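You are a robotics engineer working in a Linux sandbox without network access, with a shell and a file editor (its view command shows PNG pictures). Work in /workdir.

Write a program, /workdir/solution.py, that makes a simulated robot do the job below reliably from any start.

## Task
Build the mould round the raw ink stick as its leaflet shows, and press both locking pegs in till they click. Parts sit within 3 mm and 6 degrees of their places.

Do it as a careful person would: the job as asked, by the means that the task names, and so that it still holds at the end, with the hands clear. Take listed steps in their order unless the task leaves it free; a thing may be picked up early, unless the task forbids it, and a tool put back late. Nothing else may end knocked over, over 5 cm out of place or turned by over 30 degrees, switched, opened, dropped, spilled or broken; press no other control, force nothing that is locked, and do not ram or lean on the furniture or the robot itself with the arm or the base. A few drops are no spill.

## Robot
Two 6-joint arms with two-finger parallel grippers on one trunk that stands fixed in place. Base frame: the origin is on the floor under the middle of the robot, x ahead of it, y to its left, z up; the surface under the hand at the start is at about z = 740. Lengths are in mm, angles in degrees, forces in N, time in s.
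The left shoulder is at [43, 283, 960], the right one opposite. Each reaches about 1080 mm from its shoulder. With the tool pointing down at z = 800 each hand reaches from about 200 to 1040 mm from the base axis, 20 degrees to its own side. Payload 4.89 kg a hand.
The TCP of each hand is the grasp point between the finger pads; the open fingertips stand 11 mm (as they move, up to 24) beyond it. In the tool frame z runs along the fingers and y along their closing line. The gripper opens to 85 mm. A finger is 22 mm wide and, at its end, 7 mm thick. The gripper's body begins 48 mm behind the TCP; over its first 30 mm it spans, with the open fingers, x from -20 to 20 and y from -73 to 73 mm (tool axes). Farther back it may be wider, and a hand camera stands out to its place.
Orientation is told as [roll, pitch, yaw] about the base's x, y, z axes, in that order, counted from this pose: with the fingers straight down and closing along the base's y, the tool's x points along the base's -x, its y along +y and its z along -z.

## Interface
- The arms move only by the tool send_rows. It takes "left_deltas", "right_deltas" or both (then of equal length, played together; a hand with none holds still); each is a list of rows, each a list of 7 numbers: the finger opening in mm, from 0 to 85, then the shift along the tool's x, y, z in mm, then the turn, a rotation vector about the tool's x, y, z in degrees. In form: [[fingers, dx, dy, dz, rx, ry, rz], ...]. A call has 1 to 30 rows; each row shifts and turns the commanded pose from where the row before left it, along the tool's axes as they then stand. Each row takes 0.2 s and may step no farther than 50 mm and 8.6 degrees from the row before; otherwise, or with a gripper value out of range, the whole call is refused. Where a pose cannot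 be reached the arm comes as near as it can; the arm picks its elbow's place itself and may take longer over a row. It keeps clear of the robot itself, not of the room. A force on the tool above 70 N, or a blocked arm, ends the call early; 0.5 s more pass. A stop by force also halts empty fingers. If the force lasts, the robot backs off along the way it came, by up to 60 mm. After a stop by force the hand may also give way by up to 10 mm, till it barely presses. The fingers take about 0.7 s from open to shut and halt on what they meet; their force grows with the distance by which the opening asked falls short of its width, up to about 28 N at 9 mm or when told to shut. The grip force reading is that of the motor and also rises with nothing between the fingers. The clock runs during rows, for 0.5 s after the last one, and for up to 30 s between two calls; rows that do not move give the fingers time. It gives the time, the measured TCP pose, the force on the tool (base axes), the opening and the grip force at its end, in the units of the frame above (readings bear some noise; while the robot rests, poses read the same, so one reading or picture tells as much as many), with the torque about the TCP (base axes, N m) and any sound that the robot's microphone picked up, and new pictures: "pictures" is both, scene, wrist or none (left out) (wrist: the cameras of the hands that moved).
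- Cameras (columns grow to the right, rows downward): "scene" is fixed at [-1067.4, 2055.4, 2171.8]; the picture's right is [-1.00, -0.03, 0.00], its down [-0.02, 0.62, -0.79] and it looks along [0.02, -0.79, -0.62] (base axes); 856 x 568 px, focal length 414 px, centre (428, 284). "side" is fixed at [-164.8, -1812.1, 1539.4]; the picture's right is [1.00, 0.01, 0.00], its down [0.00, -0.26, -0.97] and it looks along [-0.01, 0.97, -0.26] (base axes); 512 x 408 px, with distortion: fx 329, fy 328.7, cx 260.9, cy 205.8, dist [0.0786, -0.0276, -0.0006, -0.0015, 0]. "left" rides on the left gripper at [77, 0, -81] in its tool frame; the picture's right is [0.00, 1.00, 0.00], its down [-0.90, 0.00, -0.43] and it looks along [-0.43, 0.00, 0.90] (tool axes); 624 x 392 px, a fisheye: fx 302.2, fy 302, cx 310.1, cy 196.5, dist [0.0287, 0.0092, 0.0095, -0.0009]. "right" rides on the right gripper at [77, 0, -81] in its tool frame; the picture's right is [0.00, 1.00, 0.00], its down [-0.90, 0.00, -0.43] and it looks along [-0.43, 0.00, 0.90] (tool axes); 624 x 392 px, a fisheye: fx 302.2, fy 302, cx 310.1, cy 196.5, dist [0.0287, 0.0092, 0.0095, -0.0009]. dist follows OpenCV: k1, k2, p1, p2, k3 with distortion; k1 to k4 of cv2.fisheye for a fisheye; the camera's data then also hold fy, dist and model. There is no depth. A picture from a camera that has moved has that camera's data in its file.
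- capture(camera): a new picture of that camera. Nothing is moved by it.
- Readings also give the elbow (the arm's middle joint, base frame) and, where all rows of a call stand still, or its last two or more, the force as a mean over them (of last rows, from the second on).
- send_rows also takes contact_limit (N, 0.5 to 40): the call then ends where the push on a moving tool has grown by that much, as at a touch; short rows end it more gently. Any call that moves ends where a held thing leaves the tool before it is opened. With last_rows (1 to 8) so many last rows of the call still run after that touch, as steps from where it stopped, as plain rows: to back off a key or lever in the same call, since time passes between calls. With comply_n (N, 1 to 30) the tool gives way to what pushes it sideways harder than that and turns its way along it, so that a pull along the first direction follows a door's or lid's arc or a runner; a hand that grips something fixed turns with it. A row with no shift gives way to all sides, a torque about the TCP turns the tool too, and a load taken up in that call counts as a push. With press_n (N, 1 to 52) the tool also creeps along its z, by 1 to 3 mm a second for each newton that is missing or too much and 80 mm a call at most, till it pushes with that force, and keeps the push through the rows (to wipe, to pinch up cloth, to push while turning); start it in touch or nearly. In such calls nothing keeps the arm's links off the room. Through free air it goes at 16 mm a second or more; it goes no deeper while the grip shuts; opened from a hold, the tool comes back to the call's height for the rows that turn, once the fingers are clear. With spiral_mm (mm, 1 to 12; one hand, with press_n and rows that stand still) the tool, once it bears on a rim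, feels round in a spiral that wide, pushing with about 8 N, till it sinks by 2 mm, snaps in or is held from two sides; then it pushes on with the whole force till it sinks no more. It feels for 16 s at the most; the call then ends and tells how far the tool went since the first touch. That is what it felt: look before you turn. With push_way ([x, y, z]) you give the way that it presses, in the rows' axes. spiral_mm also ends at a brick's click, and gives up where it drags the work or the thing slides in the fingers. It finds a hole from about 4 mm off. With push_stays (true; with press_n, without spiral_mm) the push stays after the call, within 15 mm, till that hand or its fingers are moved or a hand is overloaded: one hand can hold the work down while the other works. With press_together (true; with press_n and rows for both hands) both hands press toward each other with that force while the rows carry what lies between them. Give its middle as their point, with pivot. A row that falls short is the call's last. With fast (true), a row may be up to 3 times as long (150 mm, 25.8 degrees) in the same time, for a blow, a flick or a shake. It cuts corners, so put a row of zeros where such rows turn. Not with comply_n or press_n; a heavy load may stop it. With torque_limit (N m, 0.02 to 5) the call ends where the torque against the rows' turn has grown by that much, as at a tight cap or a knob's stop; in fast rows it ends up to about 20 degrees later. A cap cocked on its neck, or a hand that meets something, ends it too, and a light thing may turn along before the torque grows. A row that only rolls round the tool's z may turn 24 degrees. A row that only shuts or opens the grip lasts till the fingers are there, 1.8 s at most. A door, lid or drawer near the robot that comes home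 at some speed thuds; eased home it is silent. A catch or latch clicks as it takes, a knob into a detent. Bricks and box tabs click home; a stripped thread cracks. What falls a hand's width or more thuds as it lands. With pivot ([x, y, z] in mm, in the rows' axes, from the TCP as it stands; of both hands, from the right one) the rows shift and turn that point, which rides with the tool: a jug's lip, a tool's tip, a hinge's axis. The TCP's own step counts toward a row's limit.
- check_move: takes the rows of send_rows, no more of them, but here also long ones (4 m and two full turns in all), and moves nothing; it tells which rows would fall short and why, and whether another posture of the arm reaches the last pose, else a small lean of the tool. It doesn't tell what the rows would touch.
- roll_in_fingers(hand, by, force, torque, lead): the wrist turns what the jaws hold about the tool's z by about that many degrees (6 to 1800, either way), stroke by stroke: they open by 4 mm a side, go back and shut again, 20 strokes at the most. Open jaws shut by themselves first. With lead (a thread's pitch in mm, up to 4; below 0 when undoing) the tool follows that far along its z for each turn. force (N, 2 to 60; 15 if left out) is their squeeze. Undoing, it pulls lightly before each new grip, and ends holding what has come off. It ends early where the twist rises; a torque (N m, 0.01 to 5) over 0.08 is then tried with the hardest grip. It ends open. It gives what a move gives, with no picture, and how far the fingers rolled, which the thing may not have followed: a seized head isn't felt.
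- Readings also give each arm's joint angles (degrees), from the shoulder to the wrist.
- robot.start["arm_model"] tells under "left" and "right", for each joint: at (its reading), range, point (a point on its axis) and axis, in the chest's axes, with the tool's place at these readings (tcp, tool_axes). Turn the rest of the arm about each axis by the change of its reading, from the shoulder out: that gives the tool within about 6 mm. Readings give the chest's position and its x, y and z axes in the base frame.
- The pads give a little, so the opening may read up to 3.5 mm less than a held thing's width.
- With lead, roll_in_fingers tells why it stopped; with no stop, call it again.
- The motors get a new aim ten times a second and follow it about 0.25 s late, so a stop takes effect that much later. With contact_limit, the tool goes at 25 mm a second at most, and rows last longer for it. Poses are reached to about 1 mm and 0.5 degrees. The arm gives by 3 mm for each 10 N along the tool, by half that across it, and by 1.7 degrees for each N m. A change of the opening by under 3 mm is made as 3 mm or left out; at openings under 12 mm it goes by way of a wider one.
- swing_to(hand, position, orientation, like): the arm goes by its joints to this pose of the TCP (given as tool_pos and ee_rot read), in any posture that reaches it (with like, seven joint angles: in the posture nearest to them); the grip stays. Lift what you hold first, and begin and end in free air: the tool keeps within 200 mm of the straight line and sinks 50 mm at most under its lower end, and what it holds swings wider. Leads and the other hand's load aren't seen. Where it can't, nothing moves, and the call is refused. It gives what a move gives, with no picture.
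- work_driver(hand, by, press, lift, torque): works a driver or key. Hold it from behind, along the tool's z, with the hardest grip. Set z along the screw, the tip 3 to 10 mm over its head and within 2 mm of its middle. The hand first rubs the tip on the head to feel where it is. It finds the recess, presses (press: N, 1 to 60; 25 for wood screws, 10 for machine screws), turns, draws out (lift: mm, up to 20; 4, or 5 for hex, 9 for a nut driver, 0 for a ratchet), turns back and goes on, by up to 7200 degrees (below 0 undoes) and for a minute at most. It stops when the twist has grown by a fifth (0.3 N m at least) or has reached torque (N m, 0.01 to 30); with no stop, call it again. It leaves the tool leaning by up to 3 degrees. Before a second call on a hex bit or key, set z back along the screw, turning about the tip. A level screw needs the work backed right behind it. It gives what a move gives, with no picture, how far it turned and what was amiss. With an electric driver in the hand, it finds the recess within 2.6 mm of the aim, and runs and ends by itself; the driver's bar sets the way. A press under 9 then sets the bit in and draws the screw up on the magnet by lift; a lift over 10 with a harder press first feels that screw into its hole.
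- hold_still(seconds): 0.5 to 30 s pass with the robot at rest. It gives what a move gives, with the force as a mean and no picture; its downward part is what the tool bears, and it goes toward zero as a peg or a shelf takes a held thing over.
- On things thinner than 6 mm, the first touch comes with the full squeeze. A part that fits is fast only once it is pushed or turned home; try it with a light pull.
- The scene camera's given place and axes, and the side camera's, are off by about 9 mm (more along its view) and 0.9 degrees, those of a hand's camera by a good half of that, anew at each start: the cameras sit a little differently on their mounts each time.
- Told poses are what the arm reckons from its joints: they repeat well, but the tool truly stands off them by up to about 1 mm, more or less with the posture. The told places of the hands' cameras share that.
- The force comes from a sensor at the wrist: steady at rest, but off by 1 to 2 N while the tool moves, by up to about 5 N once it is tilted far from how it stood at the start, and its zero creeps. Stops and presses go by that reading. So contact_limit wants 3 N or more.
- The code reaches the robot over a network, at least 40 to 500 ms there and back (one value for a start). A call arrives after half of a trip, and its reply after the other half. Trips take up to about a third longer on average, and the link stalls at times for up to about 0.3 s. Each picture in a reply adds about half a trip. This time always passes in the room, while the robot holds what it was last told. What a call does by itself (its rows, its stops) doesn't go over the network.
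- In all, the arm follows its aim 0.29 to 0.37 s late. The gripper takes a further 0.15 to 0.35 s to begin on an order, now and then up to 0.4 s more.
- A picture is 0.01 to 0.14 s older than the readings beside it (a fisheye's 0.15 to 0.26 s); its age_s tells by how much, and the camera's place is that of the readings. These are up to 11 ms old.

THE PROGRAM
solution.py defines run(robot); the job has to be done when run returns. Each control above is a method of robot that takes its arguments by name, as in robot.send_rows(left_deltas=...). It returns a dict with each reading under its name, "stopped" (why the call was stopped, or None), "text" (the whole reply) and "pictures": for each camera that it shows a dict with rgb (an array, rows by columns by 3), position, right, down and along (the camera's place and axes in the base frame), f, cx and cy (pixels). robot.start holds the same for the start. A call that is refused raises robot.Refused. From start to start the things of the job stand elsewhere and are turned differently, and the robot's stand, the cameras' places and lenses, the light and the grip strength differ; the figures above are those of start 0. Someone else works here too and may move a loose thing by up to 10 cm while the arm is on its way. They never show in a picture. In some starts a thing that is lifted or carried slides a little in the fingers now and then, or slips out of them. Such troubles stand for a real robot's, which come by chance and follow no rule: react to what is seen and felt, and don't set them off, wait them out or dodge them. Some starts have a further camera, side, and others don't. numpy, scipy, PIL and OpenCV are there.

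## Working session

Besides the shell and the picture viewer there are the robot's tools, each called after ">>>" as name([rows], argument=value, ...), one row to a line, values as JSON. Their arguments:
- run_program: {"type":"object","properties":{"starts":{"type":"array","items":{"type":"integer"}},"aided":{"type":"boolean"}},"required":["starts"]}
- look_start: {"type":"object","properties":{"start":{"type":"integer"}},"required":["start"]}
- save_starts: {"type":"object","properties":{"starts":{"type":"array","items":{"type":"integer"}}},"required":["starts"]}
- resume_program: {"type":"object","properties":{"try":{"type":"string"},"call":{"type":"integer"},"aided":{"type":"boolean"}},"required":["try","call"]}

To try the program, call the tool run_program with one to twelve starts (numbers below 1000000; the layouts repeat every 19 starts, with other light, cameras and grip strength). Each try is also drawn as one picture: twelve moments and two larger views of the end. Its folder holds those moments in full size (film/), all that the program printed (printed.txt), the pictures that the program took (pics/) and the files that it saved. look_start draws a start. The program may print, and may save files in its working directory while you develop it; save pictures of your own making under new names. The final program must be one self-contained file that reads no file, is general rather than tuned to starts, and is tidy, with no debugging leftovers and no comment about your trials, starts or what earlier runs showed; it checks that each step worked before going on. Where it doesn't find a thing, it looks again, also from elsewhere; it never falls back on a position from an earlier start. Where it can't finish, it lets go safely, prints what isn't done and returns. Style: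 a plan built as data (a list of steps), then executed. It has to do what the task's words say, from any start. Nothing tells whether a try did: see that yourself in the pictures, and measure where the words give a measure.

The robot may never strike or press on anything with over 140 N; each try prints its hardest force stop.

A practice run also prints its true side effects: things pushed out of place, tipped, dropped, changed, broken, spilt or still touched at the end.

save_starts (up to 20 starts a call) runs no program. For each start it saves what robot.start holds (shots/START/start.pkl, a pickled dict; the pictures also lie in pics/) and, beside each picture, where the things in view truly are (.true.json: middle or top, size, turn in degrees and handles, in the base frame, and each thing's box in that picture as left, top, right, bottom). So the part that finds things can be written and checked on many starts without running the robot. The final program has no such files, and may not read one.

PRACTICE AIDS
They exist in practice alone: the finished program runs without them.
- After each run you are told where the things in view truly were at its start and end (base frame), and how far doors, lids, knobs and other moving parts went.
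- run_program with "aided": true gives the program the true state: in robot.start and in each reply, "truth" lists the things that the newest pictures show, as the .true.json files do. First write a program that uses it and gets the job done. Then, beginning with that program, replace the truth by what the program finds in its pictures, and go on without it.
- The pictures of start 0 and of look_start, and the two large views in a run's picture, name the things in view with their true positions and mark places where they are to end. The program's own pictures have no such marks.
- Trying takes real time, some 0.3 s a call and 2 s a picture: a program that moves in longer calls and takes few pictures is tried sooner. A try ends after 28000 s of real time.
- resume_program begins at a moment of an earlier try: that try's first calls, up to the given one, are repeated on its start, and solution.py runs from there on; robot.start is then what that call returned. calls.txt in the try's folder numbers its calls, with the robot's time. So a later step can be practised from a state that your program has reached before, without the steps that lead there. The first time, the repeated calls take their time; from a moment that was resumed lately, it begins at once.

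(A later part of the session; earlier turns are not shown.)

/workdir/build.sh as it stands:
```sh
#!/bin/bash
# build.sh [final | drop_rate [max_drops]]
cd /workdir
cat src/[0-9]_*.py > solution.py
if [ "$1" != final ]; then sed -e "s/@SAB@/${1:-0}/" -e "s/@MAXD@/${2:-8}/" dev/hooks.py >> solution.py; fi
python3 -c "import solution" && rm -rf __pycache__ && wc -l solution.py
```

>>> run_program(starts=[92001,92002,92003,92004,92005,92006,92007,92008,92009,92010,92011,92012])

```text
start 92001: the program ran to its end; ended at 823 s after 288 calls; force stops 0; side effects: none; picture: runs/065_start92001/film.png
truly, at the start (base frame, mm): carved die middle [680.0, 338.0, 746.0], turned 40.0 degrees; end block middle [530.0, 227.0, 754.0], turned 111.0 degrees; side cheek middle [740.0, -293.0, 754.0], turned -49.0 degrees; end block middle [476.0, 5.0, 754.0], turned -178.0 degrees; side cheek middle [725.0, -179.0, 754.0], turned -30.0 degrees; raw ink stick middle [529.0, 165.0, 746.0], turned 13.0 degrees; red pressing block middle [734.0, 186.0, 749.0], turned -89.0 degrees; mould yoke middle [600.0, 121.0, 746.0], turned 89.0 degrees; blue locking peg middle [542.0, -57.0, 749.0], turned 179.0 degrees; blue locking peg middle [510.0, -298.0, 749.0], turned -163.0 degrees; peg holder middle [567.0, -198.0, 756.0], turned -90.0 degrees; brass brush cap middle [620.0, 485.0, 761.0], turned -90.0 degrees; cork stopper middle [697.0, 487.0, 751.0], turned -90.0 degrees; pocket brush middle [539.0, 535.0, 752.0], turned 0.0 degrees; brush rest middle [540.0, 550.0, 746.0], turned -90.0 degrees
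truly, at the end (base frame, mm): end block middle [697.0, 53.0, 774.0], turned 90.0 degrees; side cheek middle [676.0, 0.0, 774.0], turned -90.0 degrees; end block middle [697.0, -53.0, 774.0], turned -180.0 degrees; side cheek middle [718.0, 0.0, 774.0], turned 90.0 degrees; raw ink stick middle [697.0, 0.0, 778.0], turned 91.0 degrees; red pressing block middle [697.0, 0.0, 793.0], turned -90.0 degrees; mould yoke middle [697.0, 0.0, 809.0], turned 90.0 degrees; blue locking peg middle [697.0, 83.0, 811.0], turned -169.0 degrees; blue locking peg middle [697.0, -83.0, 811.0], turned 169.0 degrees; pocket brush middle [539.0, 535.0, 752.0], turned 0.0 degrees; brush rest middle [540.0, 550.0, 746.0], turned -90.0 degrees; blue-bound cane middle [525.0, -705.0, 755.0], turned -179.0 degrees; brass brush cap middle [620.0, 485.0, 761.0], turned -90.0 degrees; white mixing dish middle [620.0, 562.0, 749.0], turned -90.0 degrees; white-bound cane middle [571.0, -705.0, 755.0], turned -179.0 degrees; cane rest middle [592.0, -705.0, 746.0], turned -90.0 degrees
set the second end block: the end block slipped from the fingers

start 92002: the program ran to its end; ended at 870 s after 317 calls; force stops 0; side effects: none; picture: runs/065_start92002/film.png
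truly, at the start (base frame, mm): carved die middle [799.0, 251.0, 746.0], turned 121.0 degrees; end block middle [719.0, 329.0, 754.0], turned -174.0 degrees; side cheek middle [791.0, -134.0, 754.0], turned 110.0 degrees; end block middle [647.0, 263.0, 754.0], turned -117.0 degrees; side cheek middle [772.0, -235.0, 754.0], turned -177.0 degrees; raw ink stick middle [676.0, 399.0, 746.0], turned 122.0 degrees; red pressing block middle [724.0, 226.0, 749.0], turned -65.0 degrees; mould yoke middle [587.0, 129.0, 746.0], turned 44.0 degrees; blue locking peg middle [561.0, -6.0, 749.0], turned -139.0 degrees; blue locking peg middle [827.0, 41.0, 749.0], turned -169.0 degrees; peg holder middle [617.0, -148.0, 756.0], turned -90.0 degrees
truly, at the end (base frame, mm): end block middle [747.0, -3.0, 774.0], turned 180.0 degrees; side cheek middle [768.0, 50.0, 774.0], turned 90.0 degrees; end block middle [747.0, 103.0, 774.0], turned 0.0 degrees; side cheek middle [726.0, 50.0, 774.0], turned 90.0 degrees; raw ink stick middle [747.0, 50.0, 778.0], turned 90.0 degrees; red pressing block middle [747.0, 49.0, 793.0], turned 90.0 degrees; mould yoke middle [747.0, 50.0, 809.0], turned -90.0 degrees; blue locking peg middle [747.0, -33.0, 811.0], turned -170.0 degrees; blue locking peg middle [747.0, 133.0, 811.0], turned -169.0 degrees; pocket brush middle [589.0, 585.0, 752.0], turned 0.0 degrees; blue-bound cane middle [575.0, -655.0, 755.0], turned -179.0 degrees; brush rest middle [590.0, 600.0, 746.0], turned -90.0 degrees; white-bound cane middle [621.0, -655.0, 755.0], turned -179.0 degrees; cane rest middle [642.0, -655.0, 746.0], turned -90.0 degrees; white mixing dish middle [670.0, 612.0, 749.0], turned -90.0 degrees; red-bound cane middle [667.0, -655.0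, 755.0], turned -179.0 degrees
put in the ink stick: the ink stick slipped from the fingers
put in the ink stick: the ink stick does not lie as it did
stick the second peg in: the locking peg slipped from the fingers

start 92003: the program ran to its end; ended at 860 s after 313 calls; force stops 0; side effects: none; picture: runs/065_start92003/film.png
truly, at the start (base frame, mm): carved die middle [571.0, 216.0, 746.0], turned 38.0 degrees; end block middle [818.0, -34.0, 754.0], turned -35.0 degrees; side cheek middle [740.0, -147.0, 754.0], turned 2.0 degrees; end block middle [545.0, 80.0, 754.0], turned -139.0 degrees; side cheek middle [814.0, -262.0, 754.0], turned 174.0 degrees; raw ink stick middle [733.0, 292.0, 746.0], turned -67.0 degrees; red pressing block middle [799.0, 237.0, 749.0], turned -89.0 degrees; mould yoke middle [624.0, -2.0, 746.0], turned -99.0 degrees; blue locking peg middle [662.0, 210.0, 749.0], turned 97.0 degrees; blue locking peg middle [712.0, -260.0, 749.0], turned -56.0 degrees; peg holder middle [617.0, -198.0, 756.0], turned -90.0 degrees; brass brush cap middle [670.0, 485.0, 761.0], turned -90.0 degrees; pocket brush middle [589.0, 535.0, 752.0], turned 0.0 degrees; brush rest middle [590.0, 550.0, 746.0], turned -90.0 degrees
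truly, at the end (base frame, mm): end block middle [747.0, 53.0, 774.0], turned 90.0 degrees; side cheek middle [726.0, 0.0, 774.0], turned -90.0 degrees; end block middle [747.0, -53.0, 774.0], turned 0.0 degrees; side cheek middle [768.0, 0.0, 774.0], turned -90.0 degrees; raw ink stick middle [748.0, -1.0, 778.0], turned 90.0 degrees; red pressing block middle [747.0, 1.0, 793.0], turned -90.0 degrees; mould yoke middle [747.0, 0.0, 809.0], turned -90.0 degrees; blue locking peg middle [747.0, -83.0, 811.0], turned 169.0 degrees; blue locking peg middle [747.0, 83.0, 811.0], turned 169.0 degrees; pocket brush middle [589.0, 535.0, 752.0], turned 0.0 degrees; brush rest middle [590.0, 550.0, 746.0], turned -90.0 degrees; blue-bound cane middle [575.0, -705.0, 755.0], turned -179.0 degrees; brass brush cap middle [670.0, 485.0, 761.0], turned -90.0 degrees; white mixing dish middle [670.0, 562.0, 749.0], turned -90.0 degrees; white-bound cane middle [621.0, -705.0, 755.0], turned -179.0 degrees; cane rest middle [642.0, -705.0, 746.0], turned -90.0 degrees
put in the ink stick: the ink stick slipped from the fingers
put in the ink stick: the ink stick does not lie as it did

start 92004: the program ran to its end; ended at 729 s after 260 calls; force stops 0; side effects: none; picture: runs/065_start92004/film.png
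truly, at the start (base frame, mm): carved die middle [665.0, 303.0, 746.0], turned 136.0 degrees; end block middle [769.0, 338.0, 754.0], turned 35.0 degrees; side cheek middle [725.0, -139.0, 754.0], turned -91.0 degrees; end block middle [853.0, 312.0, 754.0], turned -55.0 degrees; side cheek middle [722.0, 9.0, 754.0], turned -85.0 degrees; raw ink stick middle [737.0, 235.0, 746.0], turned 7.0 degrees; red pressing block middle [844.0, 226.0, 749.0], turned 131.0 degrees; mould yoke middle [647.0, 31.0, 746.0], turned -97.0 degrees; blue locking peg middle [782.0, -159.0, 749.0], turned -94.0 degrees; blue locking peg middle [804.0, -222.0, 749.0], turned 89.0 degrees; peg holder middle [667.0, -148.0, 756.0], turned -90.0 degrees
truly, at the end (base frame, mm): carved die middle [797.0, 50.0, 766.0], turned 90.0 degrees; end block middle [797.0, -3.0, 774.0], turned 0.0 degrees; side cheek middle [776.0, 50.0, 774.0], turned -90.0 degrees; end block middle [797.0, 103.0, 774.0], turned -90.0 degrees; side cheek middle [818.0, 50.0, 774.0], turned -90.0 degrees; raw ink stick middle [798.0, 49.0, 778.0], turned 90.0 degrees; red pressing block middle [797.0, 49.0, 793.0], turned -90.0 degrees; mould yoke middle [797.0, 50.0, 809.0], turned -90.0 degrees; blue locking peg middle [797.0, 133.0, 811.0], turned -169.0 degrees; blue locking peg middle [797.0, -33.0, 811.0], turned 179.0 degrees; pocket brush middle [639.0, 585.0, 752.0], turned 0.0 degrees; blue-bound cane middle [625.0, -655.0, 755.0], turned -179.0 degrees; brush rest middle [640.0, 600.0, 746.0], turned -90.0 degrees; white-bound cane middle [671.0, -655.0, 755.0], turned -179.0 degrees; brass brush cap middle [720.0, 535.0, 761.0], turned -90.0 degrees; cane rest middle [692.0, -655.0, 746.0],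 turned -90.0 degrees

start 92005: the program ran to its end; ended at 779 s after 264 calls; force stops 0; side effects: none; picture: runs/065_start92005/film.png
truly, at the start (base frame, mm): carved die middle [579.0, 208.0, 746.0], turned -81.0 degrees; end block middle [534.0, 28.0, 754.0], turned -113.0 degrees; side cheek middle [672.0, -254.0, 754.0], turned -31.0 degrees; end block middle [480.0, 59.0, 754.0], turned -108.0 degrees; side cheek middle [511.0, -240.0, 754.0], turned 91.0 degrees; raw ink stick middle [663.0, 176.0, 746.0], turned 71.0 degrees; red pressing block middle [774.0, 208.0, 749.0], turned -75.0 degrees; mould yoke middle [599.0, -101.0, 746.0], turned -102.0 degrees; blue locking peg middle [723.0, 64.0, 749.0], turned 61.0 degrees; blue locking peg middle [512.0, -350.0, 749.0], turned 121.0 degrees; peg holder middle [567.0, -298.0, 756.0], turned -90.0 degrees; mould leaflet middle [873.0, -115.0, 873.0], turned -90.0 degrees; brass brush cap middle [620.0, 385.0, 761.0], turned -90.0 degrees; cork stopper middle [697.0, 387.0, 751.0], turned -90.0 degrees; pocket brush middle [539.0, 435.0, 752.0], turned 0.0 degrees; brush rest middle [540.0, 450.0, 746.0], turned -90.0 degrees
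truly, at the end (base frame, mm): carved die middle [697.0, -99.0, 766.0], turned -90.0 degrees; end block middle [697.0, -153.0, 774.0], turned 180.0 degrees; side cheek middle [718.0, -100.0, 774.0], turned -90.0 degrees; end block middle [697.0, -47.0, 774.0], turned 0.0 degrees; side cheek middle [676.0, -99.0, 774.0], turned 90.0 degrees; raw ink stick middle [697.0, -100.0, 778.0], turned -90.0 degrees; red pressing block middle [697.0, -99.0, 793.0], turned -90.0 degrees; mould yoke middle [697.0, -100.0, 809.0], turned 90.0 degrees; blue locking peg middle [697.0, -17.0, 811.0], turned 164.0 degrees; blue locking peg middle [697.0, -183.0, 811.0], turned -179.0 degrees; pocket brush middle [539.0, 435.0, 752.0], turned 0.0 degrees; brush rest middle [540.0, 450.0, 746.0], turned -90.0 degrees; white mixing dish middle [620.0, 462.0, 749.0], turned -90.0 degrees; brass brush cap middle [620.0, 385.0, 761.0], turned -90.0 degrees; peg holder middle [567.0, -298.0, 756.0], turned -90.0 degrees; paint block middle [662.0, 630.0, 753.0], turned -90.0 degrees

start 92006: the program ran to its end; ended at 769 s after 276 calls; force stops 0; side effects: none; picture: runs/065_start92006/film.png
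truly, at the start (base frame, mm): carved die middle [591.0, 134.0, 746.0], turned 0.0 degrees; end block middle [491.0, 121.0, 754.0], turned -171.0 degrees; side cheek middle [738.0, -225.0, 754.0], turned -114.0 degrees; end block middle [604.0, -131.0, 754.0], turned 9.0 degrees; side cheek middle [668.0, -349.0, 754.0], turned 14.0 degrees; raw ink stick middle [699.0, 269.0, 746.0], turned 144.0 degrees; red pressing block middle [709.0, 149.0, 749.0], turned -113.0 degrees; mould yoke middle [544.0, -2.0, 746.0], turned 35.0 degrees; blue locking peg middle [501.0, -139.0, 749.0], turned -115.0 degrees; blue locking peg middle [661.0, -173.0, 749.0], turned 162.0 degrees; peg holder middle [567.0, -248.0, 756.0], turned -90.0 degrees
truly, at the end (base frame, mm): carved die middle [697.0, -50.0, 766.0], turned -90.0 degrees; end block middle [697.0, -103.0, 774.0], turned 180.0 degrees; side cheek middle [676.0, -50.0, 774.0], turned -90.0 degrees; end block middle [697.0, 3.0, 774.0], turned 0.0 degrees; side cheek middle [718.0, -50.0, 774.0], turned 90.0 degrees; raw ink stick middle [697.0, -50.0, 778.0], turned 90.0 degrees; red pressing block middle [698.0, -50.0, 793.0], turned -90.0 degrees; mould yoke middle [697.0, -50.0, 809.0], turned 90.0 degrees; blue locking peg middle [697.0, -133.0, 811.0], turned -169.0 degrees; blue locking peg middle [697.0, 33.0, 811.0], turned 150.0 degrees; pocket brush middle [539.0, 485.0, 752.0], turned 0.0 degrees; brush rest middle [540.0, 500.0, 746.0], turned -90.0 degrees; brass brush cap middle [620.0, 435.0, 761.0], turned -90.0 degrees; white mixing dish middle [620.0, 512.0, 749.0], turned -90.0 degrees; blue-bound cane middle [525.0, -755.0, 755.0], turned -179.0 degrees; white-bound cane middle [571.0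, -755.0, 755.0], turned -179.0 degrees

start 92007: the program ran to its end; ended at 844 s after 309 calls; force stops 0; side effects: none; picture: runs/065_start92007/film.png
truly, at the start (base frame, mm): carved die middle [570.0, 300.0, 746.0], turned 9.0 degrees; end block middle [690.0, 408.0, 754.0], turned -44.0 degrees; side cheek middle [676.0, -68.0, 754.0], turned -29.0 degrees; end block middle [602.0, 53.0, 754.0], turned -67.0 degrees; side cheek middle [552.0, -213.0, 754.0], turned 35.0 degrees; raw ink stick middle [555.0, 391.0, 746.0], turned 108.0 degrees; red pressing block middle [721.0, 302.0, 749.0], turned -144.0 degrees; mould yoke middle [537.0, 134.0, 746.0], turned -101.0 degrees; blue locking peg middle [856.0, -156.0, 750.0], turned -174.0 degrees; blue locking peg middle [784.0, -150.0, 749.0], turned -143.0 degrees; peg holder middle [567.0, -98.0, 756.0], turned -90.0 degrees; brass brush cap middle [620.0, 585.0, 761.0], turned -90.0 degrees; cork stopper middle [697.0, 587.0, 751.0], turned -90.0 degrees; mould leaflet middle [893.0, 117.0, 873.0], turned -88.0 degrees; teal water pot middle [697.0, 665.0, 761.0], turned -90.0 degrees; black-bound cane middle [663.0, -605.0, 755.0], turned -179.0 degrees
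truly, at the end (base frame, mm): carved die middle [697.0, 100.0, 766.0], turned -90.0 degrees; end block middle [697.0, 153.0, 774.0], turned -90.0 degrees; side cheek middle [676.0, 100.0, 774.0], turned 90.0 degrees; end block middle [697.0, 47.0, 774.0], turned 90.0 degrees; side cheek middle [718.0, 100.0, 774.0], turned -90.0 degrees; raw ink stick middle [698.0, 100.0, 778.0], turned -91.0 degrees; red pressing block middle [697.0, 99.0, 793.0], turned -89.0 degrees; mould yoke middle [697.0, 100.0, 809.0], turned -90.0 degrees; blue locking peg middle [697.0, 183.0, 811.0], turned -157.0 degrees; blue locking peg middle [697.0, 17.0, 811.0], turned 163.0 degrees; blue-bound cane middle [525.0, -605.0, 755.0], turned -179.0 degrees; pocket brush middle [539.0, 635.0, 752.0], turned 0.0 degrees; white-bound cane middle [571.0, -605.0, 755.0], turned -179.0 degrees; brush rest middle [540.0, 650.0, 746.0], turned -90.0 degrees; cane rest middle [592.0, -605.0, 746.0], turned -90.0 degrees; red-bound cane middle [617.0, -605.0, 755.0], turned -179.0 degrees
set the second side cheek: the side cheek slipped from the fingers
put in the pressing block: the pressing block slipped from the fingers

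start 92008: the program ran to its end; ended at 771 s after 276 calls; force stops 0; side effects: none; picture: runs/065_start92008/film.png
truly, at the start (base frame, mm): carved die middle [669.0, 306.0, 746.0], turned -65.0 degrees; end block middle [613.0, 188.0, 754.0], turned 26.0 degrees; side cheek middle [549.0, -241.0, 754.0], turned -81.0 degrees; end block middle [701.0, 200.0, 754.0], turned -3.0 degrees; side cheek middle [759.0, -230.0, 754.0], turned -18.0 degrees; raw ink stick middle [576.0, 24.0, 746.0], turned -133.0 degrees; red pressing block middle [766.0, 314.0, 749.0], turned 38.0 degrees; mould yoke middle [658.0, 50.0, 746.0], turned -93.0 degrees; blue locking peg middle [790.0, -303.0, 749.0], turned -94.0 degrees; blue locking peg middle [610.0, -340.0, 749.0], turned -171.0 degrees; peg holder middle [617.0, -248.0, 756.0], turned -90.0 degrees; brass brush cap middle [670.0, 435.0, 761.0], turned -90.0 degrees; pocket brush middle [589.0, 485.0, 752.0], turned 0.0 degrees
truly, at the end (base frame, mm): carved die middle [747.0, -50.0, 766.0], turned -90.0 degrees; end block middle [747.0, 3.0, 774.0], turned 0.0 degrees; side cheek middle [768.0, -50.0, 774.0], turned -90.0 degrees; end block middle [747.0, -103.0, 774.0], turned 0.0 degrees; side cheek middle [726.0, -50.0, 774.0], turned -90.0 degrees; raw ink stick middle [747.0, -50.0, 778.0], turned 90.0 degrees; red pressing block middle [748.0, -51.0, 793.0], turned 90.0 degrees; mould yoke middle [747.0, -50.0, 809.0], turned -90.0 degrees; blue locking peg middle [747.0, -133.0, 811.0], turned 153.0 degrees; blue locking peg middle [747.0, 33.0, 811.0], turned 177.0 degrees; pocket brush middle [589.0, 485.0, 752.0], turned 0.0 degrees; brush rest middle [590.0, 500.0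, 746.0], turned -90.0 degrees; brass brush cap middle [670.0, 435.0, 761.0], turned -90.0 degrees; white mixing dish middle [670.0, 512.0, 749.0], turned -90.0 degrees; blue-bound cane middle [575.0, -755.0, 755.0], turned -179.0 degrees; white-bound cane middle [621.0, -755.0, 755.0], turned -179.0 degrees
put in the ink stick: the ink stick slipped from the fingers

start 92009: the program ran to its end; ended at 821 s after 297 calls; force stops 0; side effects: none; picture: runs/065_start92009/film.png
truly, at the start (base frame, mm): carved die middle [576.0, 133.0, 746.0], turned -23.0 degrees; end block middle [622.0, -7.0, 754.0], turned 125.0 degrees; side cheek middle [591.0, -335.0, 754.0], turned -171.0 degrees; end block middle [671.0, 117.0, 754.0], turned -94.0 degrees; side cheek middle [806.0, -222.0, 754.0], turned -28.0 degrees; raw ink stick middle [503.0, -118.0, 746.0], turned -94.0 degrees; red pressing block middle [528.0, 36.0, 749.0], turned -87.0 degrees; mould yoke middle [572.0, -50.0, 746.0], turned -90.0 degrees; blue locking peg middle [841.0, -329.0, 749.0], turned -47.0 degrees; blue locking peg middle [627.0, -76.0, 749.0], turned 140.0 degrees; peg holder middle [567.0, -248.0, 756.0], turned -90.0 degrees; mould leaflet middle [885.0, 43.0, 873.0], turned -91.0 degrees; brass brush cap middle [620.0, 435.0, 761.0], turned -90.0 degrees
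truly, at the end (base frame, mm): carved die middle [697.0, -50.0, 766.0], turned 90.0 degrees; end block middle [697.0, 3.0, 774.0], turned 0.0 degrees; side cheek middle [718.0, -50.0, 774.0], turned 90.0 degrees; end block middle [697.0, -103.0, 774.0], turned -90.0 degrees; side cheek middle [676.0, -50.0, 774.0], turned 90.0 degrees; raw ink stick middle [698.0, -50.0, 778.0], turned -91.0 degrees; red pressing block middle [698.0, -49.0, 793.0], turned -90.0 degrees; mould yoke middle [697.0, -49.0, 809.0], turned -90.0 degrees; blue locking peg middle [697.0, 33.0, 811.0], turned -162.0 degrees; pocket brush middle [539.0, 485.0, 752.0], turned 0.0 degrees; brush rest middle [540.0, 500.0, 746.0], turned -90.0 degrees; brass brush cap middle [620.0, 435.0, 761.0], turned -90.0 degrees; white mixing dish middle [620.0, 512.0, 749.0], turned -90.0 degrees; blue-bound cane middle [525.0, -755.0, 755.0], turned -179.0 degrees; white-bound cane middle [571.0, -755.0, 755.0], turned -179.0 degrees; teal water pot middle [697.0, 515.0, 761.0], turned -90.0 degrees
put in the ink stick: the ink stick does not lie as it did

start 92010: the program ran to its end; ended at 863 s after 300 calls; force stops 0; side effects: none; picture: runs/065_start92010/film.png
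truly, at the start (base frame, mm): carved die middle [616.0, -134.0, 746.0], turned -119.0 degrees; end block middle [717.0, 128.0, 754.0], turned 1.0 degrees; side cheek middle [488.0, -250.0, 754.0], turned -87.0 degrees; end block middle [644.0, 104.0, 754.0], turned 27.0 degrees; side cheek middle [676.0, -276.0, 754.0], turned 60.0 degrees; raw ink stick middle [578.0, 245.0, 746.0], turned 43.0 degrees; red pressing block middle [726.0, 176.0, 749.0], turned 179.0 degrees; mould yoke middle [506.0, -39.0, 746.0], turned -67.0 degrees; blue locking peg middle [582.0, -335.0, 749.0], turned 177.0 degrees; blue locking peg middle [763.0, -13.0, 749.0], turned 133.0 degrees; peg holder middle [567.0, -248.0, 756.0], turned -90.0 degrees; brass brush cap middle [620.0, 435.0, 761.0], turned -90.0 degrees; white-bound cane middle [571.0, -755.0, 755.0], turned -179.0 degrees; red-bound cane middle [617.0, -755.0, 755.0], turned -179.0 degrees; blue-bound cane middle [525.0, -755.0, 755.0], turned -179.0 degrees; mould leaflet middle [903.0, -50.0, 873.0], turned -90.0 degrees
truly, at the end (base frame, mm): end block middle [697.0, -103.0, 774.0], turned -90.0 degrees; side cheek middle [676.0, -50.0, 774.0], turned -90.0 degrees; end block middle [697.0, 3.0, 774.0], turned 180.0 degrees; side cheek middle [718.0, -50.0, 774.0], turned 90.0 degrees; raw ink stick middle [697.0, -49.0, 778.0], turned -89.0 degrees; red pressing block middle [697.0, -49.0, 793.0], turned 90.0 degrees; mould yoke middle [697.0, -50.0, 809.0], turned -90.0 degrees; blue locking peg middle [697.0, -133.0, 811.0], turned 146.0 degrees; blue locking peg middle [697.0, 33.0, 811.0], turned 165.0 degrees; pocket brush middle [539.0, 485.0, 752.0], turned 0.0 degrees; brush rest middle [540.0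, 500.0, 746.0], turned -90.0 degrees; white mixing dish middle [620.0, 512.0, 749.0], turned -90.0 degrees; blue-bound cane middle [525.0, -755.0, 755.0], turned -179.0 degrees; white-bound cane middle [571.0, -755.0, 755.0], turned -179.0 degrees; teal water pot middle [697.0, 515.0, 761.0], turned -90.0 degrees; cane rest middle [592.0, -755.0, 746.0], turned -90.0 degrees

start 92011: the program ran to its end; ended at 757 s after 283 calls; force stops 0; side effects: none; picture: runs/065_start92011/film.png
truly, at the start (base frame, mm): carved die middle [579.0, 384.0, 746.0], turned -30.0 degrees; end block middle [506.0, 110.0, 754.0], turned 165.0 degrees; side cheek middle [590.0, 76.0, 754.0], turned -105.0 degrees; end block middle [824.0, 373.0, 754.0], turned -62.0 degrees; side cheek middle [793.0, -193.0, 754.0], turned -168.0 degrees; raw ink stick middle [767.0, 236.0, 746.0], turned -109.0 degrees; red pressing block middle [499.0, 54.0, 749.0], turned -8.0 degrees; mould yoke middle [621.0, 241.0, 746.0], turned -3.0 degrees; blue locking peg middle [588.0, 186.0, 750.0], turned 155.0 degrees; blue locking peg middle [494.0, -39.0, 749.0], turned 89.0 degrees; peg holder middle [567.0, -148.0, 756.0], turned -90.0 degrees; brass brush cap middle [620.0, 535.0, 761.0], turned -90.0 degrees
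truly, at the end (base frame, mm): carved die middle [697.0, 50.0, 766.0], turned -90.0 degrees; end block middle [697.0, -3.0, 774.0], turned 90.0 degrees; side cheek middle [676.0, 50.0, 774.0], turned -90.0 degrees; end block middle [697.0, 103.0, 774.0], turned -90.0 degrees; side cheek middle [718.0, 50.0, 774.0], turned -90.0 degrees; raw ink stick middle [697.0, 50.0, 778.0], turned -90.0 degrees; red pressing block middle [697.0, 50.0, 793.0], turned -90.0 degrees; mould yoke middle [697.0, 50.0, 809.0], turned -90.0 degrees; blue locking peg middle [697.0, -33.0, 811.0], turned -175.0 degrees; blue locking peg middle [697.0, 133.0, 811.0], turned 158.0 degrees; pocket brush middle [539.0, 585.0, 752.0], turned 0.0 degrees; brush rest middle [540.0, 600.0, 746.0], turned -90.0 degrees; blue-bound cane middle [525.0, -655.0, 755.0], turned -179.0 degrees; white-bound cane middle [571.0, -655.0, 755.0], turned -179.0 degrees; cane rest middle [592.0, -655.0, 746.0], turned -90.0 degrees; white mixing dish middle [620.0, 612.0, 749.0], turned -90.0 degrees
lay the carved die on its pins: the carved die does not lie as it did

start 92012: the program ran to its end; ended at 970 s after 356 calls; force stops 0; side effects: none; picture: runs/065_start92012/film.png
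truly, at the start (base frame, mm): carved die middle [566.0, 314.0, 746.0], turned 49.0 degrees; end block middle [681.0, 257.0, 754.0], turned 15.0 degrees; side cheek middle [572.0, -2.0, 754.0], turned -87.0 degrees; end block middle [755.0, 219.0, 754.0], turned 140.0 degrees; side cheek middle [766.0, -38.0, 754.0], turned -92.0 degrees; raw ink stick middle [738.0, 329.0, 746.0], turned -110.0 degrees; red pressing block middle [506.0, 56.0, 749.0], turned 133.0 degrees; mould yoke middle [552.0, 150.0, 746.0], turned 13.0 degrees; blue locking peg middle [633.0, -223.0, 750.0], turned 166.0 degrees; blue locking peg middle [619.0, 37.0, 749.0], turned 108.0 degrees; peg holder middle [567.0, -148.0, 756.0], turned -90.0 degrees; brass brush cap middle [620.0, 535.0, 761.0], turned -90.0 degrees; cork stopper middle [697.0, 537.0, 751.0], turned -90.0 degrees; teal water pot middle [697.0, 615.0, 761.0], turned -90.0 degrees; white mixing dish middle [620.0, 612.0, 749.0], turned -90.0 degrees; pocket brush middle [539.0, 585.0, 752.0], turned 0.0 degrees
truly, at the end (base frame, mm): end block middle [697.0, 103.0, 774.0], turned 180.0 degrees; side cheek middle [718.0, 50.0, 774.0], turned -90.0 degrees; end block middle [697.0, -3.0, 774.0], turned -90.0 degrees; side cheek middle [677.0, 50.0, 774.0], turned -90.0 degrees; red pressing block middle [697.0, 50.0, 793.0], turned 90.0 degrees; mould yoke middle [697.0, 50.0, 809.0], turned -90.0 degrees; blue locking peg middle [697.0, 133.0, 811.0], turned -136.0 degrees; blue locking peg middle [697.0, -33.0, 811.0], turned -164.0 degrees; pocket brush middle [539.0, 585.0, 752.0], turned 0.0 degrees; brush rest middle [540.0, 600.0, 746.0], turned -90.0 degrees; blue-bound cane middle [525.0, -655.0, 755.0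], turned -179.0 degrees; white-bound cane middle [571.0, -655.0, 755.0], turned -179.0 degrees; cane rest middle [592.0, -655.0, 746.0], turned -90.0 degrees; white mixing dish middle [620.0, 612.0, 749.0], turned -90.0 degrees; red-bound cane middle [617.0, -655.0, 755.0], turned -179.0 degrees; black-bound cane middle [663.0, -655.0, 755.0], turned -179.0 degrees
set the first side cheek: the side cheek slipped from the fingers
put in the ink stick: the ink stick slipped from the fingers
put in the ink stick: the ink stick does not lie as it did
put in the pressing block: the pressing block slipped from the fingers
```

```bash
cd /workdir && for r in 92002 92003 92012; do grep "!!\|located\|> take\|> note\|measure take \|> hunt" runs/065_start$r/log.txt | cut -c1-200 | grep -A10 'ink stick slipped' ; echo; done; cat dev/sheet.py; grep "contact_limit': 38" runs/065_start92009/log.txt | cut -c1-150
```

```text
!! put in the ink stick: the ink stick slipped from the fingers
> hunt [ink stick:1.00@[697.1, 296.2, 786.3, -0.0, -0.3, 164.8]]
  located ink stick:0.99@[688.4, 336.0, 745.7, -179.6, -0.0, 148.5] in [view51, view52, view53, view54, view55] (10s) TRUE []
> note [ink stick:0.99@[688.4, 336.0, 745.7, -179.6, -0.0, 148.5]]
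> take [left, ink stick:1.00@[688.6, 335.8, 745.9, -0.0, -0.0, 148.3], grasp(w22.0 m0 c0 [0.0, 0.0, 23.4, 0.0, -0.0, 180.0])]
  measure take ink stick:0.00@[688.1, 335.1, 745.9, -0.0, -0.0, 148.2] from [688.6, 335.8, 745.9, -0.0, -0.0, 148.3]
!! put in the ink stick: the ink stick does not lie as it did
> hunt [ink stick:1.00@[688.6, 335.8, 745.9, -0.0, -0.0, 148.3]]
  located ink stick:0.99@[649.2, 303.6, 745.7, -1.1, -0.1, 151.2] in [view58, view59, view60, view61, view62] (9s) TRUE []
> note [ink stick:0.99@[649.2, 303.6, 745.7, -1.1, -0.1, 151.2]]
> take [left, ink stick:1.00@[649.2, 303.5, 745.9, -0.0, -0.0, 151.0], grasp(w22.0 m0 c0 [0.0, 0.0, 23.4, 0.0, -0.0, 180.0])]

!! put in the ink stick: the ink stick slipped from the fingers
> hunt [ink stick:1.00@[738.7, 171.2, 788.3, -0.2, 0.2, 177.7]]
  located ink stick:0.94@[742.4, 214.3, 746.4, -177.2, 0.2, 162.5] in [view51, view52, view53, view54, view55] (9s) TRUE []
> note [ink stick:0.94@[742.4, 214.3, 746.4, -177.2, 0.2, 162.5]]
> take [left, ink stick:0.89@[742.5, 214.4, 746.0, -0.0, -0.0, 162.6], grasp(w22.0 m0 c0 [0.0, 0.0, 23.4, 0.0, -0.0, 180.0])]
  measure take ink stick:0.00@[742.0, 213.3, 746.0, -0.0, -0.0, 161.9] from [742.5, 214.4, 746.0, -0.0, -0.0, 162.6]
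!! put in the ink stick: the ink stick does not lie as it did
> hunt [ink stick:0.89@[742.5, 214.4, 746.0, -0.0, -0.0, 162.6]]
  located ink stick:0.99@[695.1, 267.4, 746.3, 179.3, 0.2, -17.5] in [view58, view59, view60, view61, view62] (10s) TRUE []
> note [ink stick:0.99@[695.1, 267.4, 746.3, 179.3, 0.2, -17.5]]
> take [left, ink stick:1.00@[695.4, 267.2, 745.9, -0.0, -0.0, 162.4], grasp(w22.0 m0 c0 [0.0, 0.0, 23.4, 0.0, -0.0, 180.0])]

!! put in the ink stick: the ink stick slipped from the fingers
> hunt [ink stick:1.00@[724.9, 242.4, 786.3, -0.2, 0.2, 131.6]]
  located ink stick:0.96@[728.4, 265.8, 745.8, 2.5, -0.2, 115.4] in [view58, view59, view60, view61, view62] (12s) TRUE []
> note [ink stick:0.96@[728.4, 265.8, 745.8, 2.5, -0.2, 115.4]]
> take [left, ink stick:0.97@[728.0, 265.3, 745.8, -0.0, -0.0, 115.2], grasp(w22.0 m0 c0 [0.0, 0.0, 23.4, 0.0, -0.0, 180.0])]
  measure take ink stick:0.00@[731.0, 261.1, 745.9, -0.0, -0.0, 114.2] from [728.0, 265.3, 745.8, -0.0, -0.0, 115.2]
!! put in the ink stick: the ink stick does not lie as it did
> hunt [ink stick:0.97@[728.0, 265.3, 745.8, -0.0, -0.0, 115.2]]
  located ink stick:0.99@[704.4, 335.9, 745.8, 177.2, -0.1, -64.8] in [view65, view66, view67, view68, view69] (11s) TRUE []
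> note [ink stick:0.99@[704.4, 335.9, 745.8, 177.2, -0.1, -64.8]]
> take [left, ink stick:1.00@[704.2, 336.1, 745.9, 0.0, 0.0, 115.3], grasp(w22.0 m0 c0 [0.0, 0.0, 23.4, 0.0, -0.0, 180.0])]

"""sheet.py RUN:bx,by ... : ink picture and two last pictures of each run, with the ink measured against the base"""
import sys, glob, json, cv2, numpy as np
sys.path.insert(0,'/workdir'); sys.dont_write_bytecode=True
import solution as S
from scipy.spatial.transform import Rotation
def cam(f):
    m=json.load(open(f[:-3]+'json')); P=np.eye(4)
    P[:3,:3]=Rotation.from_matrix(np.column_stack([m['right'],m['down'],m['along']])).as_matrix(); P[:3,3]=m['position']
    return m,P
def proj(m,P,pt):
    p=np.linalg.inv(P)@np.r_[pt,1]; r=np.hypot(p[0],p[1])+1e-9; a=np.arctan2(r,p[2])
    return p[:2]/r*a*m['f']+(m['cx'],m['cy'])
M=np.eye(4); M[:3,:3]=Rotation.from_matrix(np.column_stack([[0,1,0],[0.9,0,0.43],[0.43,0,-0.9]])).as_matrix(); M[:3,3]=(-77,0,81)
tiles=[]
for arg in sys.argv[1:]:
    run,b=arg.split(':'); bx,by=map(float,b.split(','))
    fs=[f for f in sorted(glob.glob(f'/workdir/runs/{run}/pics/*.png')) if 'left' in f or 'right' in f]
    ink=None
    for f in fs:
        m,P=cam(f); hand=P@np.linalg.inv(M)
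        if np.hypot(hand[0,3]-bx,hand[1,3]-by)<12 and hand[2,3]>850 and S.tilt(hand)<8:
            im=cv2.imread(f).astype(float)
            us=[proj(m,P,(bx,by+d,784)).astype(int) for d in (-20,0,20)]
            v=np.mean([im[u[1]-3:u[1]+4,u[0]-3:u[0]+4].reshape(-1,3).mean(0) for u in us],0)
            if v.max()<110 and v[2]/v[0]<1.45: ink=f
    row=[]
    for f in (ink,fs[-5],fs[-3]):
        if f is None: row.append(np.zeros((170,212,3),np.uint8)); continue
        m,P=cam(f); u=proj(m,P,(bx,by,785)); k=0.5 if f==ink else 0.66
        t=cv2.warpAffine(cv2.imread(f),np.array([[k,0,106-k*u[0]],[0,k,85-k*u[1]]]),(212,170),flags=cv2.INTER_AREA)
        cv2.putText(t,run.split('start')[1],(2,14),0,0.5,(0,0,255),1); row.append(t)
    if ink:
        m,P=cam(ink); m['rgb']=cv2.imread(ink)[:,:,::-1]
        view=S.View(m,P@np.linalg.inv(M),30,M)
        parts=[(S.END,(s*53,0,14)) for s in (-1,1)]+[(S.CHEEK,(0,s*20.9,14)) for s in (-1,1)]
        base=S.frame((bx,by,760),(0,0,90))
        shifts=[S.frame((u,v,z)) for u in range(-12,13,2) for v in range(-12,13,2) for z in range(-12,13,3)]
        base=S.slide_onto_edges(view,S.BASE,base,shifts)
        for _ in range(2):
            others=[S.Thing(k,base@S.frame(p)) for k,p in parts]
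            base=S.fit_pose([view],S.BASE,base,(8,8,8,1.5,1.5,1.5),(3,2,1,0.5,0.5),others)
        t=S.measure(view,S.INK,base@S.frame((0,0,18)),others,(2,2,0.2,0.2,0.2,3),(2,1,0.5,0.5))
        print(run,'base fit %.2f'%S.agreement(view,S.BASE,base,others)[0],'ink score %.2f'%t.score,'off',S.spelled(np.linalg.inv(base@S.frame((0,0,18)))@t.pose)[[0,1,5]].round(1))
    tiles.append(np.hstack(row))
while len(tiles)%2: tiles.append(np.zeros_like(tiles[0]))
cv2.imwrite('/workdir/view/v.png',np.vstack([np.hstack(tiles[i:i+2]) for i in range(0,len(tiles),2)]))
  send t=673.0 {'contact_limit': 38} -> None ['heard: snap'] at [697.4, -132.4, 856.1, 0.1, -0.2, 0.1] aimz 839.6 F [-7.9, -3.2, 33.3] open 0.0
  send t=779.8 {'contact_limit': 38} -> None ['heard: snap'] at [697.1, 33.7, 856.0, 0.1, -0.4, 0.0] aimz 839.2 F [-6.2, -5.3, 33.8] open 0.0
```

```bash
cd /workdir && ./build.sh final && python3 dev/unused.py; awk 'length>120' solution.py; grep -nE 'open\(|pickle|truth' solution.py; cp solution.py dev/final_v12.py; wc -l solution.py; python3 -c "import ast;ast.parse(open('solution.py').read())"
```

```text
1762 solution.py
unused def run
1762 solution.py
```

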